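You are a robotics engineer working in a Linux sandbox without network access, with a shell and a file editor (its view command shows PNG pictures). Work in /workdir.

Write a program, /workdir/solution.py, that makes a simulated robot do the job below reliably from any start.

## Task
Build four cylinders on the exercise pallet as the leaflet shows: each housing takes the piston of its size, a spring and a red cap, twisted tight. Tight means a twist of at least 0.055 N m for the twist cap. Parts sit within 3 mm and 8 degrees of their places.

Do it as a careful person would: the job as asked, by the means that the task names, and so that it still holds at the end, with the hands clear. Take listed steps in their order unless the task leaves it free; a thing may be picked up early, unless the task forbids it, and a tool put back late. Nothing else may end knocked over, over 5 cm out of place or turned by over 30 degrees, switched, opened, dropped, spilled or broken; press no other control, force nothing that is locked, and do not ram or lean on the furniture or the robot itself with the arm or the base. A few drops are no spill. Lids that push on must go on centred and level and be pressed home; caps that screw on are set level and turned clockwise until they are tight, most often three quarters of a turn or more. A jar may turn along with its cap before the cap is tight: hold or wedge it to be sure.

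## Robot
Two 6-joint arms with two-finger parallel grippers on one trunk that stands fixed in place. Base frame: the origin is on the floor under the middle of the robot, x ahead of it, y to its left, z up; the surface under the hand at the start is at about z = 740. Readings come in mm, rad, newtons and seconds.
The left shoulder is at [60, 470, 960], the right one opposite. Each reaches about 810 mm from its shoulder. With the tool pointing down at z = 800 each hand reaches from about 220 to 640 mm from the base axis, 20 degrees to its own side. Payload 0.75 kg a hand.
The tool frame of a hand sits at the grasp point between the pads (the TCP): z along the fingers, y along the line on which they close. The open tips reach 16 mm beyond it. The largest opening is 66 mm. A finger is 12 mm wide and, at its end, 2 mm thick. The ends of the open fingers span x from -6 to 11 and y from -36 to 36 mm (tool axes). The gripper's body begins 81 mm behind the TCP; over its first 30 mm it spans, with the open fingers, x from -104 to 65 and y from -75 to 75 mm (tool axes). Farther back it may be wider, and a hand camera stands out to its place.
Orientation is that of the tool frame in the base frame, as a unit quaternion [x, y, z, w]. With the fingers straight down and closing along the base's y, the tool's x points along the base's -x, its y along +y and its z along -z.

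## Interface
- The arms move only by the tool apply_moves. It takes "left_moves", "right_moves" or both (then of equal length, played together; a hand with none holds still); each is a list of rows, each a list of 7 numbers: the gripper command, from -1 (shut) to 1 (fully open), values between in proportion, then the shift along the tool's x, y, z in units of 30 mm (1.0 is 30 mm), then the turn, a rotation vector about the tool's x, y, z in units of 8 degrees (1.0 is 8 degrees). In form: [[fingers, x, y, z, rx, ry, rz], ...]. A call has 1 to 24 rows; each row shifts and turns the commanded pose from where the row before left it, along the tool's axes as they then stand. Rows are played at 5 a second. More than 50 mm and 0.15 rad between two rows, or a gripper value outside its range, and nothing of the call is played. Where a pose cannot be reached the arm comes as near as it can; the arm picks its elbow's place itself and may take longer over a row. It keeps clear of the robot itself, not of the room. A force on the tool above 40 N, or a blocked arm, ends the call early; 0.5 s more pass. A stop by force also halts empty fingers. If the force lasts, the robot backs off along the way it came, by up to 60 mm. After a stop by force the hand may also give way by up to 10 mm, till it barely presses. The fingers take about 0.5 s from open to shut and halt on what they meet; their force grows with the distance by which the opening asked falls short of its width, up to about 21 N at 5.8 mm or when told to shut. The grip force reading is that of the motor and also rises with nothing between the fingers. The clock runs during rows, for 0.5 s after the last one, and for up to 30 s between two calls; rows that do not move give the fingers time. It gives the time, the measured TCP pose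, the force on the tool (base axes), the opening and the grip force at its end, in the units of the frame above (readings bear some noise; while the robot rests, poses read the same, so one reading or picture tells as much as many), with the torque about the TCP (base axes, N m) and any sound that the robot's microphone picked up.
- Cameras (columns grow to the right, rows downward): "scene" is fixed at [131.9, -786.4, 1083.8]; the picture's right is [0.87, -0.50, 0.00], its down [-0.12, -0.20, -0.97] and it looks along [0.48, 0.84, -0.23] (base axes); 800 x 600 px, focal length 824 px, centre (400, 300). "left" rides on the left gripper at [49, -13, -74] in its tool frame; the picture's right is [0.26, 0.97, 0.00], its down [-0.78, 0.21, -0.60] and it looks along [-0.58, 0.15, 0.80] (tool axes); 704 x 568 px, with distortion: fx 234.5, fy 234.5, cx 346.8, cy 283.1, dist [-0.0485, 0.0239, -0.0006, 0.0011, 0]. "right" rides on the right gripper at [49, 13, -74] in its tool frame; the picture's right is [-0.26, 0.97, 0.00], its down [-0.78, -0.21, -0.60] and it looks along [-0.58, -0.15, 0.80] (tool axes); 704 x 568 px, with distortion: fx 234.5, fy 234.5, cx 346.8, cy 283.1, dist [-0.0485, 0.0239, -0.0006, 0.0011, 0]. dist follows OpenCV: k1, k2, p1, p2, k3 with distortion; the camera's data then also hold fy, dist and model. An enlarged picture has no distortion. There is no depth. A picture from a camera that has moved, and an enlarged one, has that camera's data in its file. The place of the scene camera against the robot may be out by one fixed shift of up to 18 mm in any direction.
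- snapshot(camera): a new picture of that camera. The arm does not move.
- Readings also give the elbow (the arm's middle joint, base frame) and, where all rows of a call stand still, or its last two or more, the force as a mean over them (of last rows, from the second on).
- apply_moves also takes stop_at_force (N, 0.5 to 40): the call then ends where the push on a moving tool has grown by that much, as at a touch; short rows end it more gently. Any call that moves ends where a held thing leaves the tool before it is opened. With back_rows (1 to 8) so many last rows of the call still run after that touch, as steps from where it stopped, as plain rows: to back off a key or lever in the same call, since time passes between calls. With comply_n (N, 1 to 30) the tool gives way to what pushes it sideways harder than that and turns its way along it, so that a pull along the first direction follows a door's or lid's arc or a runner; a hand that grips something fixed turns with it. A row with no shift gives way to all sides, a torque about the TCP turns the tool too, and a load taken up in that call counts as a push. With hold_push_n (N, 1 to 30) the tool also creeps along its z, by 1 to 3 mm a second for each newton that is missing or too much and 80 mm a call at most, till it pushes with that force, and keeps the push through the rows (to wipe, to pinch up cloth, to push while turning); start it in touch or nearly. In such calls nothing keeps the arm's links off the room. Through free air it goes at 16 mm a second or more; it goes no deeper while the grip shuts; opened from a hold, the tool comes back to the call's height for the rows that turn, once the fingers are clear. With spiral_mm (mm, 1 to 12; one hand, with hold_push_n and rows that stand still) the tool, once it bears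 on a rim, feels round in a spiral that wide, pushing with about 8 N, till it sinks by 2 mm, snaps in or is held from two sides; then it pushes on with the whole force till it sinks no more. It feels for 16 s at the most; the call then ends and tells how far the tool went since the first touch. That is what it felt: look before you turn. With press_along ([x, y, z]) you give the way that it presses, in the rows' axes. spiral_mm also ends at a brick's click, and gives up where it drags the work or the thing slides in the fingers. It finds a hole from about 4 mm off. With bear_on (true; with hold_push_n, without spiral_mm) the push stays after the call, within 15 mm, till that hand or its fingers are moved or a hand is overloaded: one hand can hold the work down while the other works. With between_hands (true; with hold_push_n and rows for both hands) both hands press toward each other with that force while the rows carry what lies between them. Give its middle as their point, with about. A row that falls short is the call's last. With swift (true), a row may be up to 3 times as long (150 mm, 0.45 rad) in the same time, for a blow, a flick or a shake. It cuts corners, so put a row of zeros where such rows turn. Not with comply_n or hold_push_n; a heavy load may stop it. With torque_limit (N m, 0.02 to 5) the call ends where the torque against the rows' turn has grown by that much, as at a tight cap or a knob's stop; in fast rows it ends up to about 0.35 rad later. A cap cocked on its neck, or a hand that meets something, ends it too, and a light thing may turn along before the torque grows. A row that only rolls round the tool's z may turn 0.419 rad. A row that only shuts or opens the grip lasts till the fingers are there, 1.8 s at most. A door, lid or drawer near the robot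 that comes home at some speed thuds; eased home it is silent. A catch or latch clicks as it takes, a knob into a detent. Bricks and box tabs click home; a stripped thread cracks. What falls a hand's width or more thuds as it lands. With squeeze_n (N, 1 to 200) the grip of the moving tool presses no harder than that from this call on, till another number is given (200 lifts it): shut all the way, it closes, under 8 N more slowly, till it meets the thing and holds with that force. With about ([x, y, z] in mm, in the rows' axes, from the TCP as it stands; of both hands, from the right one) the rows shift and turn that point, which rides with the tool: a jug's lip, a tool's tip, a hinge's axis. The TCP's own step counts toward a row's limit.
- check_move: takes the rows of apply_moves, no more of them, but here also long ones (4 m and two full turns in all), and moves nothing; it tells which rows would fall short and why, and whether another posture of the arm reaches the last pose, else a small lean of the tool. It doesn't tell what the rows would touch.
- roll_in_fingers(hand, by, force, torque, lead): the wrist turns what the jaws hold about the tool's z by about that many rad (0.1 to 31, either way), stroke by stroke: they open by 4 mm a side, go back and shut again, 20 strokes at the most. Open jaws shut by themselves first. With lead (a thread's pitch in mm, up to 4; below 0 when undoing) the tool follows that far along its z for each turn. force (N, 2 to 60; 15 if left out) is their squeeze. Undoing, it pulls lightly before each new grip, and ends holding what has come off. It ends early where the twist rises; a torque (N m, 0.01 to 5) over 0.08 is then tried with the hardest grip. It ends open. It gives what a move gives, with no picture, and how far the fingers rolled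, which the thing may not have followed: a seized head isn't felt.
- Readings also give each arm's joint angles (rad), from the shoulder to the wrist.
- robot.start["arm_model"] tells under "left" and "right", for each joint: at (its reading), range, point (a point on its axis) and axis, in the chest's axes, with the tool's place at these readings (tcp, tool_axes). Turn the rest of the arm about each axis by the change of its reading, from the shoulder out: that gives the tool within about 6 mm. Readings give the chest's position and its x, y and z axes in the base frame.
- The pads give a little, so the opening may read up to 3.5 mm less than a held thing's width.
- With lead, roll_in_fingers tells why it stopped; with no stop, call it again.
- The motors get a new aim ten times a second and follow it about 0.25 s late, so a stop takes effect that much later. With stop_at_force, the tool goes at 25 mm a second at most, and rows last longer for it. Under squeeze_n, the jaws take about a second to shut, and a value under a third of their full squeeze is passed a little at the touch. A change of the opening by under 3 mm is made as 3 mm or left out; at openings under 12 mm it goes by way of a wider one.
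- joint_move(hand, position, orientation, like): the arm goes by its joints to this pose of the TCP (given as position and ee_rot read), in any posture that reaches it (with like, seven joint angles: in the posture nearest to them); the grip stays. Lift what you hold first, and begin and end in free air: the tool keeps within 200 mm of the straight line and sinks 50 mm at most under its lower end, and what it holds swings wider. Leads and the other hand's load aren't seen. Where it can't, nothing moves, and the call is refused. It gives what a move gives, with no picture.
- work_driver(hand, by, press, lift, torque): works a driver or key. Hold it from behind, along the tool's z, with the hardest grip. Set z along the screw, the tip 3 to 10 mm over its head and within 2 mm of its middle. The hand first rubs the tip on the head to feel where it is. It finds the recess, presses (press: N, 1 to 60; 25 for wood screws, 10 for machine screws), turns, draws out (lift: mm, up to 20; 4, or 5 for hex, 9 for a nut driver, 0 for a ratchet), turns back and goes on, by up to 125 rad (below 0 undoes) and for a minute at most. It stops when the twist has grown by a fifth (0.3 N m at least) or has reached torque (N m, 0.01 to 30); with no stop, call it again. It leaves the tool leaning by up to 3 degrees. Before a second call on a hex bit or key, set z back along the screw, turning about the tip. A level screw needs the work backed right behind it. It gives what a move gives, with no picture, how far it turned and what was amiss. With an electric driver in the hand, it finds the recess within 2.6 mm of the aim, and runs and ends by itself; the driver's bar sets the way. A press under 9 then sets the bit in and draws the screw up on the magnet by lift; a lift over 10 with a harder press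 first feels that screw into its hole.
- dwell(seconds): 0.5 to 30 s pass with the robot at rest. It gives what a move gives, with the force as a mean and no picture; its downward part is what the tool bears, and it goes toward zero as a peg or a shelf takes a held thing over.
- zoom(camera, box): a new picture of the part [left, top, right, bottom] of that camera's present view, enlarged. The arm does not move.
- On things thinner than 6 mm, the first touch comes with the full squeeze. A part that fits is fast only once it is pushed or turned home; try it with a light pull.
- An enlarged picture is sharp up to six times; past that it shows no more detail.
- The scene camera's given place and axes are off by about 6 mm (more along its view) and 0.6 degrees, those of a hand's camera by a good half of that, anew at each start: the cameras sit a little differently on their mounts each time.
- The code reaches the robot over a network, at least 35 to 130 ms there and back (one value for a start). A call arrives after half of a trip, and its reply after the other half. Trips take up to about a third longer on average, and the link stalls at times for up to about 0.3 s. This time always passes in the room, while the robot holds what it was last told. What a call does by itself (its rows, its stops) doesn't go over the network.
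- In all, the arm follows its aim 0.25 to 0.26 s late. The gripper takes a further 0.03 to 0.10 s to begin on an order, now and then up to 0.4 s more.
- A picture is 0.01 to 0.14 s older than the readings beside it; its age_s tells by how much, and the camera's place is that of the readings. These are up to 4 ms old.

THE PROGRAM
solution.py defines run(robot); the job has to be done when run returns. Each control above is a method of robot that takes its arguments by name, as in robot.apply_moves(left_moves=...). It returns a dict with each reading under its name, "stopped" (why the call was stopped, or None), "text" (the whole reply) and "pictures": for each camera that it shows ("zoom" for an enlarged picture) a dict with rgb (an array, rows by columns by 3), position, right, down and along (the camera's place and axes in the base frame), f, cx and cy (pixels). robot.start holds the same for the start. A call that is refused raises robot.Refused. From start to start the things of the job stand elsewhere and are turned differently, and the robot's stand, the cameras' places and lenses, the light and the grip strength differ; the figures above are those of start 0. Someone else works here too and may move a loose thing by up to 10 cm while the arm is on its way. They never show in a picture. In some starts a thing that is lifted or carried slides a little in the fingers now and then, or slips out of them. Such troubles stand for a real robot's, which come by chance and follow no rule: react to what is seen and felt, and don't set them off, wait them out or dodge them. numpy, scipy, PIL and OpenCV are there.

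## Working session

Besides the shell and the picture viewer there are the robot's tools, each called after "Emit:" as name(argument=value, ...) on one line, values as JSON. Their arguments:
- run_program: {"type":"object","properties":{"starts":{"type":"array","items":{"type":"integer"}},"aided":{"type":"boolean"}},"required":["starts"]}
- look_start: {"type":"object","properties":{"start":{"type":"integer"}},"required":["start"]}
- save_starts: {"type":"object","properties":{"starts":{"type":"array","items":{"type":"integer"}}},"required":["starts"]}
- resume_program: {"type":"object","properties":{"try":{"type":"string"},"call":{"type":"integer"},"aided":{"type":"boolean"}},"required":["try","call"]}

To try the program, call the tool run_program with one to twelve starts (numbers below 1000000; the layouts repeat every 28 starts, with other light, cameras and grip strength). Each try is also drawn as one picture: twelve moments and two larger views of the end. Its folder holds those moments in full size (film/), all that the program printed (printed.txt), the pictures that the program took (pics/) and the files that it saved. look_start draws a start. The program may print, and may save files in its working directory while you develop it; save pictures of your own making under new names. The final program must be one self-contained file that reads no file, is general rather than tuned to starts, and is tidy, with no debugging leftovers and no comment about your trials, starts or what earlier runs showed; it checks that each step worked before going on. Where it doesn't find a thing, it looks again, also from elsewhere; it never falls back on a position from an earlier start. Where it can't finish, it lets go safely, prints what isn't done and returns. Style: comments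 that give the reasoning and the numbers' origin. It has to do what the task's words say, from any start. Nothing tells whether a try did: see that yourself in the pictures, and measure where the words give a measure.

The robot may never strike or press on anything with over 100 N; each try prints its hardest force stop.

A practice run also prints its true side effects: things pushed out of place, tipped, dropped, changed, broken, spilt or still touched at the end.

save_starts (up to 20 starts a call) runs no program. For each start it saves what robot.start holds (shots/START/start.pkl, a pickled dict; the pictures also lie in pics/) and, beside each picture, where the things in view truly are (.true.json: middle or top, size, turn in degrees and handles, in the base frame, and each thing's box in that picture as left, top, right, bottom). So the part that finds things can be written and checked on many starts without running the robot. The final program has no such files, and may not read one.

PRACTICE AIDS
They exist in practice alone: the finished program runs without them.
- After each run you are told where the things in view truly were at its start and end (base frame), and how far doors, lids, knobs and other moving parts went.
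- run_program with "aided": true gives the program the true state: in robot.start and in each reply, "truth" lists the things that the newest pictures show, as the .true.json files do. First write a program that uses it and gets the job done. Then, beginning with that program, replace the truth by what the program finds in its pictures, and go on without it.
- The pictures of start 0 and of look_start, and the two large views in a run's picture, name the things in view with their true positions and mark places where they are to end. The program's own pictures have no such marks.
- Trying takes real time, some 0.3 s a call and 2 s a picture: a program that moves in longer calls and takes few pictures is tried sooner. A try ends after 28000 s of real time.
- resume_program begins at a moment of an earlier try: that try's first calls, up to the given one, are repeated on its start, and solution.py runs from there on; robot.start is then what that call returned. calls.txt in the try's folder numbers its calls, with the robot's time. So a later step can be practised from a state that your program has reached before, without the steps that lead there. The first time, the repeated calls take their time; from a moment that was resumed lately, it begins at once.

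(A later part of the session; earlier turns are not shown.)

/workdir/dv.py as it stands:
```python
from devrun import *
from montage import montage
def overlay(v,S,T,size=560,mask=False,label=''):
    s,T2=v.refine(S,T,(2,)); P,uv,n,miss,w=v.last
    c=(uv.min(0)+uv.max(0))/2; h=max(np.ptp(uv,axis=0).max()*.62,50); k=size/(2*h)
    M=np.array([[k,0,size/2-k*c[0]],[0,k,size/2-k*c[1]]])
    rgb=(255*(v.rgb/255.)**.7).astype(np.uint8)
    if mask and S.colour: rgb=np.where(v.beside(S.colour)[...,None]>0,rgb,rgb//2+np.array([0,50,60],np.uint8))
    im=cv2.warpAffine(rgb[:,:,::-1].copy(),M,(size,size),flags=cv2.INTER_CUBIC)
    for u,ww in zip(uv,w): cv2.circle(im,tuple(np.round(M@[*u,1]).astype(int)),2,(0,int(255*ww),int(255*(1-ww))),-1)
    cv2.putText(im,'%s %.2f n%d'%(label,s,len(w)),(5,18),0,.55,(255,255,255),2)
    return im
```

```bash
cd /workdir; for s in 203 210 197; do echo "## $s"; sed -n '/===== 3 far left/,$p' runs/050_start$s/log.txt | grep -v "travel\|recognise\|housing [0-9]" | cut -c1-170 | head -48; done
```

```text
## 203
#504 ===== 3 far left t 725 real 989
#508  grasp right cost 12.11 lean 20.00 pitch 20.00 way [ 0.5  0.4 -1. ] span 40 open 56
#510   watch red cap 0.84 moved [-0.5  0.4  0.2] tilt 0.29 low 757.20
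#513     home [-1.2  0.2 -0.5]
#514   watch red cap 0.81 moved [-0.   0.2  0.3] tilt 0.42 low 757.48
#515   shut miss [-1.2 -0.4 -0.8] w 38.20
#518   held 0.78 slid [-1.1  0.   0.2] swung 0.31 pitch 19.66 w 38.20 y 0.06
#522   set down 0.57 tilt 1.09
#527  grasp left cost 0.90 lean 20.00 pitch 20.00 way [ 0.5 -0.4 -1. ] span 40 open 56
#530   watch red cap 0.88 moved [-0.8 -1.2  0.6] tilt 0.04 low 741.03
#533     home [ 0.2 -0.3 -0.4]
#534   watch red cap 0.86 moved [ 0.  -0.4 -0.4] tilt 0.35 low 740.60
#535   shut miss [-0.1  0.1 -0. ] w 38.20
#538   held 0.68 slid [-5.5 -0.1  1.4] swung 3.05 pitch 16.84 w 38.20 y -0.15
#541     home [ 0.  -0.1  1.8]
#542     home [ 0.1  0.8 -1. ]
#542     lower [-1.9  0.3 26.7] push 0.00
#543     lower [-1.8  0.5 26.1] push 1.38
#544     lower [-1.2  0.3 26. ] push 3.28
#545     lower [-0.2  0.2 25.3] push 4.52
#546     lower [ 0.8  0.1 22.7] push 2.26
#547     lower [ 1.4  0.1 22.6] push 2.46
#548   held 0.82 slid [ 0.7 -0.  -0.3] swung 4.75 pitch 21.59 w 38.20 y -0.16
#548   down [ 0.7  0.1 22.6] spare 0.98 tilt [-0.5  0.2]
#552  seated? red cap True 0.87 [ 0.2 -0.1 -0.7] tilt 0.30
#555  seated? red cap True 0.82 [-0.2 -1.  -0.2] tilt 0.44
#557     home [-0.2 -0.5  0.3]
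#562   twist left lean 30.00 drift [-1.3  0.3 -2.8] F 23.40 [ 3.7 -1.7  6.8  1.1]
#566  seated? red cap False 0.88 [ 0.2  0.  -2.4] tilt 0.33
#569  seated? red cap False 0.88 [ 0.4 -0.1 -3.2] tilt 0.27
#570  astray 0.85 [-1.3  0.4 20.6] tilt 0.35
#570  grasp left cost 0.23 lean 25.22 pitch 25.02 way [ 0.6 -0.2 -1. ] span 40 open 56
#572   watch red cap 0.88 moved [-0.3 -0.4  0.5] tilt 0.21 low 809.95
#574     home [-0.3  0.2 -0.2]
#575   watch red cap 0.82 moved [-0.4 -0.2 -0. ] tilt 0.53 low 809.85
#576   shut miss [ 0.3  0.6 -0.2] w 38.20
#579   held 0.75 slid [-2.  -0.3  0.5] swung 0.39 pitch 25.59 w 38.20 y -0.30
#582     home [ 1. -0. -0.]
#582     lower [-1.  -0.5 27.7] push 0.00
#583     lower [-0.3 -0.6 27.2] push 1.52
#584     lower [-0.  -0.6 24.4] push 0.69
#585     lower [ 0.6 -0.7 24.3] push 2.60
#586     lower [ 3.1 -0.4 24.6] push 3.24
#587     lower [ 3.2 -0.5 24.5] push 5.13
#588   held 0.78 slid [-0. -0. -0.] swung 0.11 pitch 25.62 w 38.20 y -0.31
#588   down [ 3.2 -0.5 24.5] spare -0.92 tilt [-5.8  0.2]
#591   held 0.75 slid [-0.  0.  0.] swung 0.17 pitch 25.57 w 38.20 y -0.28
#594     home [-0.5 -0.2 -0.1]
## 210
#536 ===== 3 far left t 769 real 1001
#539  grasp right cost 12.11 lean 20.00 pitch 20.00 way [ 0.4  0.5 -1. ] span 40 open 56
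#541   watch red cap 0.86 moved [-0.1  0.5  0.3] tilt 0.19 low 758.05
#543     home [ 0.1 -0.1 -0.9]
#544   watch red cap 0.82 moved [-0.6 -0.2  0. ] tilt 0.29 low 758.04
#545   shut miss [ 0.8  0.1 -0.9] w 38.10
#548   held 0.78 slid [-1.2 -0.   0.1] swung 1.11 pitch 20.05 w 38.10 y 0.07
#551   set down 0.60 tilt 1.70
#556  grasp left cost 3.10 lean 20.00 pitch 20.00 way [ 0.5 -0.4 -1. ] span 40 open 56
#559   watch red cap 0.89 moved [-0.4  0.2  0.1] tilt 0.08 low 739.70
#562     home [ 0.5  0.3 -0.5]
#563   watch red cap 0.87 moved [ 0.2 -0.   0. ] tilt 0.27 low 739.69
#564   shut miss [ 0.3 -0.2 -0.5] w 38.70
#567   held 0.72 slid [-0.5  0.1  0.3] swung 0.41 pitch 19.84 w 38.70 y 0.10
#570     home [ 0.1 -0.1  0.2]
#570     lower [-1.9 -0.6 27.9] push 0.00
#571     lower [-2.5  0.2 26.3] push 0.35
#572     lower [-1.5  0.  25.3] push 1.40
#573     lower [-0.1  0.3 23.8] push 0.21
#574     lower [ 0.3  0.4 22.2] push 0.42
#575   held 0.77 slid [-1.9  0.   0.7] swung 5.43 pitch 25.26 w 38.40 y 0.09
#575   down [ 2.3  0.4 22.4] spare 1.24 tilt [ 0.5 -0.1]
#579  seated? red cap True 0.83 [ 0.4 -0.2 -1.9] tilt 0.32
#582  seated? red cap False 0.81 [ 0.7 -0.1 -2.3] tilt 0.67
#585  seated? red cap True 0.86 [ 0.4 -0.2 -1.6] tilt 0.47
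#588     home [ 2.  -0.5  1.4]
#589     home [ 0.5 -0.4  0.8]
#594   twist left lean 35.00 drift [-1.3 -0.6  0.1] F 24.70 [ 5.   7.9  6.7 16.3]
#598  seated? red cap False 0.83 [-0.1 -0.2 -2.4] tilt 0.74
#601  seated? red cap True 0.88 [ 0.6 -1.1  0.3] tilt 0.19
#604     home [-0.5 -0.4 -1. ]
#609   twist left lean 35.00 drift [-2.  -3.4  0.4] F 23.50 [22.9 12.  10.6 14.3]
#613  seated? red cap True 0.89 [ 0.  -0.6  0.5] tilt 0.55
#615     home [ 1.8 -1.   1.3]
#616     home [-0.7 -0.  -0.2]
#621   twist left lean 30.00 drift [-1.8 -3.2  0.1] F 23.60 [18.6 18.1  8.6 13.2]
#624  seated? red cap False 0.82 [ 0.3 -0.4 -3.3] tilt 0.23
#627  seated? red cap False 0.88 [ 0.5 -0.3 -3.2] tilt 0.26
#628  astray 0.85 [ 0.7 -1.6 21.4] tilt 0.32
#628  GAIN 8.58 3
#628  grasp left cost 0.44 lean 30.22 pitch 29.99 way [ 0.6 -0.2 -1. ] span 40 open 56
#630   watch red cap 0.87 moved [-0.4  0.5  0.3] tilt 0.37 low 810.47
#632     home [-0.4 -1.6  0.7]
#633   watch red cap 0.79 moved [ 0.2 -0.   0.9] tilt 0.52 low 811.32
#634   shut miss [-1.4 -1.  -0.1] w 38.40
#637   held 0.73 slid [-0.4  0.1  0.5] swung 0.62 pitch 30.24 w 38.40 y 0.02
#640     home [-0.2 -0.  -0.4]
#640     lower [-2.2 -0.5 27.3] push 0.00
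## 197
#503 ===== 3 far left t 689 real 981
#506  grasp right cost 12.11 lean 20.00 pitch 20.00 way [ 0.4  0.5 -1. ] span 40 open 56
#508   watch red cap 0.86 moved [-0.  -0.2  0.2] tilt 0.39 low 759.33
#510     home [ 0.  -1.9  0.7]
#511   watch red cap 0.83 moved [ 0.4 -0.2  0.2] tilt 0.44 low 759.56
#512   shut miss [ 0.7 -1.4  0.5] w 38.10
#515   held 0.77 slid [-0.2  0.   0.4] swung 0.78 pitch 19.45 w 38.10 y 0.02
#519   set down -0.07 tilt 0.83
#524  grasp left cost 3.12 lean 20.00 pitch 20.00 way [ 0.5 -0.4 -1. ] span 40 open 56
#527   watch red cap 0.90 moved [-0.3 -0.1  1.5] tilt 0.23 low 740.94
#530     home [0.2 0.4 0.1]
#531   watch red cap 0.87 moved [ 0.1 -0.5  0. ] tilt 0.56 low 740.89
#532   shut miss [0.4 0.5 0. ] w 38.60
#535   held 0.77 slid [-0.4  0.  -0. ] swung 0.67 pitch 19.44 w 38.60 y -0.01
#538     home [0.4 0.2 0.1]
#538     lower [-1.6 -0.3 27.8] push 0.00
#539     lower [-1.6 -0.3 26. ] push 0.19
#540     lower [-0.5 -0.5 25. ] push 1.19
#541     lower [-0.8 -0.2 22.4] push 0.59
#542     lower [-0.4 -0.3 21.5] push 0.69
#543   held 0.84 slid [-0.   0.  -0.1] swung 0.74 pitch 20.15 w 38.60 y -0.01
#543   down [-0.4 -0.3 21.7] spare 1.95 tilt [-3.9 -0.1]
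#547  seated? red cap True 0.84 [-0.9  0.6  0. ] tilt 0.27
#550  seated? red cap True 0.85 [-0.9  0.1  0.2] tilt 0.47
#552     home [0.5 0.4 0. ]
#557   twist left lean 30.00 drift [-1.9 -0.4 -2. ] F 24.20 [3.4 5.7 8.1 8.6]
#561  seated? red cap False 0.88 [ 0.1 -0.  -2.2] tilt 0.45
#564  seated? red cap False 0.87 [ 0.  -0.1 -2.4] tilt 0.16
#565  astray 0.86 [-1.4  0.1 21.6] tilt 0.21
#565  grasp left cost 0.22 lean 25.14 pitch 25.01 way [ 0.6 -0.2 -1. ] span 40 open 56
#567   watch red cap 0.90 moved [ 0.1 -0.  -0.1] tilt 0.35 low 810.21
#569     home [-1.1 -1.9 -1. ]
#570   watch red cap 0.84 moved [-0.2 -0.2  0.2] tilt 0.49 low 810.39
#571   shut miss [-1.8 -0.7 -1.3] w 38.90
#574   held 0.77 slid [-2.   0.3 -0.4] swung 3.16 pitch 24.85 w 38.90 y 0.08
#577     home [-1.2  0.4 -0.7]
#577     lower [-3.2 -0.1 27. ] push 0.00
#578     lower [-2.3  0.1 26.6] push 1.60
#579     lower [-1.3 -0.3 25.8] push 2.81
#580     lower [-0.1 -0.2 25.3] push 4.23
#581     lower [ 1.  -0.2 24.8] push 4.03
#582     lower [ 2.5 -0.1 23.2] push 2.73
#583   held 0.79 slid [ 0.9 -0.  -0.7] swung 10.49 pitch 35.27 w 39.00 y 0.06
#583   down [ 1.3 -0.2 23.3] spare 0.30 tilt [5.  0.1]
#587  seated? red cap False 0.89 [ 0.2 -0.2 -2.6] tilt 0.23
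#590  seated? red cap True 0.89 [ 0.3 -0.1 -1.7] tilt 0.15
#593  seated? red cap False 0.89 [ 0.3 -0.  -2.3] tilt 0.45
#596  seated? red cap True 0.88 [ 0.3 -0.1 -1.9] tilt 0.16
```

```bash
cd /workdir; L(){ echo "## $1"; awk -v a=$2 -v b=$3 '{n=substr($1,2)+0; if(n>=a&&n<=b)print}' runs/050_start$1/log.txt | grep -v "travel\|housing [0-9]\|home \[" | cut -c1-150; }; L 208 143 190; L 218 236 250; L 210 215 345 | grep -v "recognise.*black\|lower"
```

```text
## 208
#143  seated? green housing True 0.66 [ 0.5 -0.8  0.5] tilt 0.08
#143 ===== 1 far left t 216 real 312
#146   recognise brass piston 0.75 [676.6 159.2 744.2] tilt 97.88 low 737.66 tint 0.99
#146 MISHAP no way to grasp the brass piston
#150   recognise brass piston 0.76 [676.1 160.  746.2] tilt 101.13 low 739.69 tint 0.97
#150  grasp left cost 30.22 lean 30.00 pitch 131.13 way [ 0.6 -0.1 -1. ] span 15.60 open 31.60
#152   watch brass piston 0.44 moved [-3.7  0.8 -2.3] tilt 115.40 low 734.87
#152 MISHAP the brass piston is not where it was
#157   recognise brass piston 0.74 [676.2 159.7 744.4] tilt 98.00 low 737.88 tint 0.98
#157 MISHAP no way to grasp the brass piston
#161   recognise brass piston 0.76 [676.7 159.4 744.4] tilt 97.97 low 737.83 tint 0.99
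#161 MISHAP no way to grasp the brass piston
#165   recognise brass piston 0.75 [676.6 159.1 744.7] tilt 97.98 low 738.18 tint 0.98
#165 MISHAP no way to grasp the brass piston
#169   recognise brass piston 0.75 [675.7 159.9 746.4] tilt 101.05 low 739.83 tint 0.99
#169  grasp left cost 34.77 lean 30.00 pitch 131.05 way [ 0.6 -0.1 -1. ] span 15.60 open 31.60
#171   watch brass piston 0.43 moved [-0.  -0.9 -5.4] tilt 116.54 low 731.71
#171 MISHAP the brass piston is not where it was
#176   recognise brass piston 0.75 [675.9 159.8 746.2] tilt 101.06 low 739.69 tint 0.97
#176  grasp left cost 40.30 lean 30.00 pitch 131.06 way [ 0.6 -0.1 -1. ] span 15.60 open 31.60
#178   watch brass piston 0.45 moved [-1.9 -0.2  1.3] tilt 101.34 low 740.99
#181   watch brass piston 0.57 moved [ 0.8  0.6 -2.6] tilt 110.19 low 736.73
#184   watch brass piston 0.60 moved [-1.4 -0.1 -0.6] tilt 118.08 low 734.86
#185   shut miss [0.6 0.5 0.2] w 14.50
#186 Traceback (most recent call last):
#186 apply_moves 113 rows 786 time 241.55
#186 zoom 57 rows 0 time 90.74
#186 snapshot 16 rows 0 time 24.57
#186 cpu 36.10
## 218
#236  seated? blue piston True 0.63 [-0.1 -0.4  0.2] tilt 0.00
#236 ===== 1 near right t 334 real 463
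#239   recognise blue piston 0.80 [707.2 188.8 745.1] tilt 102.47 low 737.43 tint 1.00
#239  grasp left cost 34.59 lean 40.00 pitch 142.25 way [ 0.6 -0.1 -1. ] span 19.50 open 35.50
#241   watch blue piston 0.80 moved [-1.4  0.9  2.6] tilt 105.77 low 740.34
#244   watch blue piston 0.74 moved [-1.   1.5 -1.1] tilt 112.80 low 737.98
#245   shut miss [ 2.  -0.7  0.6] w 17.90
#246 Traceback (most recent call last):
#246 snapshot 11 rows 0 time 17.50
#246 apply_moves 159 rows 993 time 303.40
#246 zoom 76 rows 0 time 117.84
#246 cpu 35.71
## 210
#216  seated? blue piston True 0.52 [-0.2  0.1 -0.8] tilt 0.00
#216 ===== 1 near left t 316 real 436
#219   recognise blue piston 0.79 [708.5 326.  746.4] tilt 102.10 low 738.67 tint 1.00
#221  grasp left cost 26.59 lean 20.00 pitch 122.10 way [ 0.6  0.1 -1. ] span 19.50 open 35.50
#223   watch blue piston 0.68 moved [0.2 0.7 2.7] tilt 102.18 low 741.35
#226   watch blue piston 0.66 moved [ 0.6  0.1 -1.5] tilt 110.56 low 739.27
#228   watch blue piston 0.68 moved [-0.2 -0.2  0.7] tilt 109.64 low 740.16
#229   shut miss [ 0.6 -0.2  0.1] w 17.90
#232   held 0.75 slid [-0.4  0.4  0.1] swung 0.30 pitch 129.58 w 17.90 y 0.58
#237   set down -0.90 tilt 102.58
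#242   recognise blue piston 0.78 [356.1  23.4 744.8] tilt 104.83 low 737.58 tint 1.00
#242  grasp left cost 25.94 lean 5.00 pitch 109.83 way [ 0.5 -0.4 -1. ] span 19.50 open 35.50
#244   watch blue piston 0.77 moved [-0.3 -0.   1.6] tilt 104.93 low 739.14
#248   watch blue piston 0.70 moved [-0.2 -0.1  0.5] tilt 104.72 low 739.72
#249   shut miss [ 0.1 -0.1 -1.2] w 18.20
#252   held 0.71 slid [-0.5  0.1 -0.2] swung 0.65 pitch 110.13 w 18.20 y -0.13
#255   set down 0.16 tilt 102.60
#261   recognise blue piston 0.69 [649.6 416.8 763.7] tilt 0.38 low 751.44 tint 1.00
#262   recognise blue piston 0.34 [665.  558.1 706.3] tilt 27.73 low 690.99 tint 0.58
#263   recognise blue piston 0.41 [612.4 580.3 655.9] tilt 46.02 low 640.37 tint 0.34
#263  grasp left cost 0.19 lean 20.00 pitch 20.00 way [ 0.6  0.1 -1. ] span 8.50 open 24.50
#265   watch blue piston 0.78 moved [-0.2  0.  -0.7] tilt 0.68 low 750.65
#269   watch blue piston 0.73 moved [-0.1 -0.1  0.5] tilt 0.75 low 751.11
#270   shut miss [-0.4 -0.8 -0.9] w 7.00
#273   held 0.73 slid [-1.3  0.  -0.3] swung 0.97 pitch 19.37 w 7.00 y -0.03
#283   held 0.76 slid [0. 0. 0.] swung 0.00 pitch 19.37 w 7.00 y -0.03
#283   down [ 0.1  0.5 16.5] spare 2.55 tilt [7.3 0. ]
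#287  seated? blue piston True 0.58 [-0.3  0.8 -0.6] tilt 0.00
#287 ===== 1 near right t 420 real 574
#290   recognise blue piston 0.77 [351.   21.8 744.7] tilt 104.64 low 737.55 tint 1.00
#290  grasp left cost 26.18 lean 5.00 pitch 109.64 way [ 0.5 -0.4 -1. ] span 19.50 open 35.50
#292   watch blue piston 0.77 moved [-0.   0.5  1.6] tilt 104.95 low 739.10
#296   watch blue piston 0.69 moved [0.2 0.  0.4] tilt 104.65 low 739.56
#297   shut miss [ 0.2 -0.2 -0.1] w 18.20
#300   held 0.70 slid [-1.4  0.1 -0.4] swung 0.94 pitch 110.03 w 18.20 y -0.06
#303   set down -0.41 tilt 102.96
#308   recognise blue piston 0.77 [351.3  22.  745.1] tilt 104.67 low 737.99 tint 1.00
#308  grasp right cost 25.71 lean 5.00 pitch 99.67 way [ 0.1  0.6 -1. ] span 19.50 open 35.50
#311   watch blue piston 0.62 moved [-0.   1.7  1.6] tilt 103.73 low 739.44
#315   watch blue piston 0.70 moved [-0.1 -0.2  0.4] tilt 103.63 low 739.79
#316   shut miss [-0.2 -1.  -1.3] w 18.20
#319   held 0.70 slid [ 0.   0.  -0.9] swung 0.66 pitch 100.50 w 18.20 y -0.06
#322   set down 0.04 tilt 102.00
#327   recognise blue piston 0.71 [354.5  16.5 747.7] tilt 105.75 low 740.32 tint 1.00
#327  grasp right cost 20.06 lean 40.75 pitch 65.00 way [ 0.1  0.6 -1. ] span 8.50 open 24.50
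#330   watch blue piston 0.71 moved [-0.6 -0.8 -1.6] tilt 103.83 low 738.77
#334   watch blue piston 0.65 moved [ 0.2 -0.5  0.4] tilt 104.74 low 739.26
#335   shut miss [ 0.   0.6 -1.2] w 7.00
#339   held 0.67 slid [ 1.8  0.5 -1.9] swung 1.42 pitch 64.42 w 7.00 y 0.39
#343   set down 0.40 tilt 11.10
```

```bash
cd /workdir; L(){ echo "## $1"; awk -v a=$2 -v b=$3 '{n=substr($1,2)+0; if(n>=a&&n<=b)print}' runs/050_start$1/log.txt | grep -v "travel\|housing [0-9]\|home \[" | cut -c1-150; }; L 219 161 260 | grep -v "recognise [a-z ]* 0\.[0-4]\|black"; L 215 208 214;  L 215 242 326 | grep -v "recognise [a-z ]* 0\.[0-4]\|black"| awk 'NR<12 || /grasp|shut|MISHAP|set down/'; L 202 335 365 | grep -v black; L 202 588 593
```

```text
## 219
#161  seated? green housing True 0.74 [ 0.8 -0.8  0.4] tilt 0.17
#161 ===== 1 far left t 247 real 354
#164   recognise brass piston 0.79 [649.6 128.5 747.3] tilt 100.93 low 740.75 tint 1.00
#166  grasp left cost 35.25 lean 30.24 pitch 110.00 way [ 0.6 -0.1 -1. ] span 8.50 open 15.50
#168   watch brass piston 0.73 moved [-0.8 -0.5 -0.4] tilt 100.96 low 740.30
#171   watch brass piston 0.57 moved [-0.1 -0.2 -0.3] tilt 100.69 low 740.04
#172   shut miss [1.  0.2 1.5] w 0.00
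#172 MISHAP the fingers did not close on the brass piston
#176   GONE brass piston [648.7 127.8 746.5]
#181   recognise blue piston 0.83 [678.8 326.8 755.2] tilt 30.12 low 739.79 tint 1.00
#200   recognise red cap 0.85 [ 609.  -130.7  760. ] tilt 0.11 low 756.00 tint 1.00
#201   recognise red cap 0.79 [ 608.2 -270.3  760.8] tilt 1.50 low 756.46 tint 1.00
#202   recognise red cap 0.81 [ 608.4 -200.5  760.4] tilt 1.17 low 756.11 tint 1.00
#203   recognise blue piston 0.81 [ 752.3 -278.9  764.5] tilt 48.58 low 749.18 tint 0.12
#208   recognise red cap 0.84 [ 607.3 -340.2  760.1] tilt 2.39 low 755.52 tint 1.00
#230   recognise blue piston 0.50 [ 594.2 -470.9  755.6] tilt 99.07 low 747.26 tint 0.33
#249   recognise brass piston 0.77 [669.7 124.4 745.8] tilt 98.96 low 739.43 tint 1.00
#254   recognise brass piston 0.71 [673.7 123.9 738.4] tilt 95.95 low 731.61 tint 0.99
#254 MISHAP no way to grasp the brass piston
#258   recognise brass piston 0.72 [673.4 124.4 739.8] tilt 96.66 low 733.04 tint 0.97
#258 MISHAP no way to grasp the brass piston
## 215
#210  seated? blue piston True 0.52 [-0.1  0.2 -1.1] tilt 0.00
#210 ===== 1 near left t 306 real 432
#213   recognise blue piston 0.74 [646.7 134.9 745.6] tilt 104.56 low 738.20 tint 1.00
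#213 MISHAP no way to grasp the blue piston
## 215
#242  seated? blue piston True 0.63 [-0.2 -0.  -0.2] tilt 0.00
#242 ===== 1 near right t 348 real 490
#245   recognise blue piston 0.73 [646.9 134.7 745.9] tilt 104.28 low 738.48 tint 1.00
#245 MISHAP no way to grasp the blue piston
#249   recognise blue piston 0.71 [646.1 135.3 746.3] tilt 103.03 low 738.64 tint 1.00
#249 MISHAP no way to grasp the blue piston
#253   recognise blue piston 0.71 [646.9 134.8 745.6] tilt 103.14 low 737.92 tint 1.00
#253 MISHAP no way to grasp the blue piston
#257   recognise blue piston 0.72 [646.7 135.  745.7] tilt 103.76 low 738.23 tint 1.00
#257 MISHAP no way to grasp the blue piston
#261 MISHAP no way to grasp the blue piston
#265 MISHAP no way to grasp the blue piston
#269 MISHAP no way to grasp the blue piston
#273 MISHAP no way to grasp the blue piston
#277 MISHAP no way to grasp the blue piston
#281 MISHAP no way to grasp the blue piston
#285 MISHAP no way to grasp the blue piston
#289 MISHAP no way to grasp the blue piston
#293 MISHAP no way to grasp the blue piston
#297 MISHAP no way to grasp the blue piston
#301 MISHAP no way to grasp the blue piston
#305 MISHAP no way to grasp the blue piston
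#309 MISHAP no way to grasp the blue piston
#313  grasp left cost 38.69 lean 29.24 pitch 110.00 way [ 0.6 -0.1 -1. ] span 8.50 open 15.50
#319   shut miss [-0.  -1.8  0.4] w 7.20
#326   set down 0.18 tilt 102.85
## 202
#335   held 0.63 slid [-0.  0.  0.] swung 0.00 pitch 9.29 w 7.30 y -0.21
#335   down [ 1.5  0.3 17.8] spare 1.19 tilt [ 7.2 -0.3]
#339  seated? blue piston True 0.57 [-0.5  0.5 -0.5] tilt 0.00
#339 ===== 1 near right t 501 real 674
#342   recognise blue piston 0.87 [459.3 440.  739. ] tilt 160.85 low 726.03 tint 1.00
#342   GONE blue piston [452.5 440.5 756.8]
#347   recognise blue piston 0.69 [451.2 441.  756. ] tilt 27.87 low 740.66 tint 1.00
#352   recognise blue piston 0.87 [459.5 440.3 738.6] tilt 160.34 low 725.68 tint 1.00
#352   GONE blue piston [451.2 441.  756. ]
#357   recognise blue piston 0.69 [451.4 441.  756.4] tilt 27.76 low 741.02 tint 1.00
#360   recognise blue piston 0.87 [459.2 440.5 738.9] tilt 160.63 low 725.97 tint 1.00
#360   GONE blue piston [451.4 441.  756.4]
## 202
#588   recognise black spring 0.39 [ 730.1 -251.1  728.6] tilt 33.64 low 717.61 tint 1.00
#589   recognise black spring 0.19 [ 762.4 -250.6  730.9] tilt 6.95 low 721.46 tint 1.00
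#592   recognise black spring 0.89 [663.5 -67.  745.1] tilt 90.53 low 738.13 tint 1.00
#592 MISHAP no way to grasp the black spring
```

```bash
cd /workdir; cat ov.py; cat crop.py; ls runs/050_start219 | grep "x01[6-9].*jpg" | head -30;  ls runs/050_start202 | grep "x03[3-6].*jpg"
```

```text
import sys
from dv import *
ims=[]
for f in sys.argv[2:]:
    f=glob.glob('runs/%s/x%04d_*.npz'%(glob.glob('runs/'+sys.argv[1]+'*')[0][5:],int(f)))[0]
    v,items,extra=loadview(f)
    try:
        n,T=items[0]; ims.append(overlay(v,SHAPES[n],T,size=480,label=os.path.basename(f)[1:-4]))
    except Exception as e:
        ims.append(cv2.resize(v.rgb[:,:,::-1],(480,388),interpolation=cv2.INTER_AREA))
montage(ims,'v/m.png',min(3,len(ims)))
import sys
from dv import *
ims=[]
for a in sys.argv[1:]:
    r,n=a.split(':'); f=glob.glob('runs/%s*/x%04d_*.npz'%(r,int(n)))[0]
    v,items,extra=loadview(f); n,T=items[0]; p=T[:3,3]+UP*(20 if 'hous' in n else 0); c=v.pixel(p); h=24*v.f/v.depth(p); size=400;k=size/(2*h)
    M=np.array([[k,0,size/2-k*c[0]],[0,k,size/2-k*c[1]]])
    im=cv2.warpAffine((255*(v.rgb/255.)**.6).astype(np.uint8)[:,:,::-1].copy(),M,(size,size),flags=cv2.INTER_CUBIC)
    for u in v.outline(SHAPES[n],T)[1][::3]: cv2.circle(im,tuple(np.round(M@[*u,1]).astype(int)),1,(255,0,255),-1)
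    cv2.putText(im,a[-7:]+os.path.basename(f)[5:-4],(5,18),0,.55,(255,255,255),2); ims.append(im)
montage(ims,'v/m.png',min(4,len(ims)))
x0161_seated.jpg
x0163_scan.jpg
x0164_rec.jpg
x0165_rec.jpg
x0166_rec.jpg
x0168_watch.jpg
x0171_watch.jpg
x0176_scan.jpg
x0178_scan.jpg
x0180_scan.jpg
x0181_rec.jpg
x0183_scan.jpg
x0185_scan.jpg
x0187_scan.jpg
x0189_scan.jpg
x0191_scan.jpg
x0193_scan.jpg
x0196_scan.jpg
x0197_rec.jpg
x0199_scan.jpg
x0335_held.jpg
x0338_housing.jpg
x0339_seated.jpg
x0341_scan.jpg
x0342_rec.jpg
x0344_scan.jpg
x0346_scan.jpg
x0347_rec.jpg
x0348_rec.jpg
x0349_rec.jpg
x0351_scan.jpg
x0352_rec.jpg
x0354_scan.jpg
x0356_scan.jpg
x0357_rec.jpg
x0359_scan.jpg
x0360_rec.jpg
x0362_scan.jpg
x0364_scan.jpg
x0366_scan.jpg
x0367_rec.jpg
x0369_scan.jpg
```

```bash
cd /workdir; python3 - <<'EOF'
import cv2,numpy as np
fs=['050_start219/x0163_scan','050_start219/x0171_watch','050_start219/x0176_scan','050_start202/x0342_rec','050_start202/x0592_rec','050_start202/x0591_scan']
ims=[cv2.resize(cv2.imread('runs/'+f+'.jpg'),(528,426),interpolation=cv2.INTER_AREA) for f in fs]
cv2.imwrite('v/m.png',np.vstack([np.hstack(ims[:3]),np.hstack(ims[3:])]))
EOF
```

```text
(no output)
```

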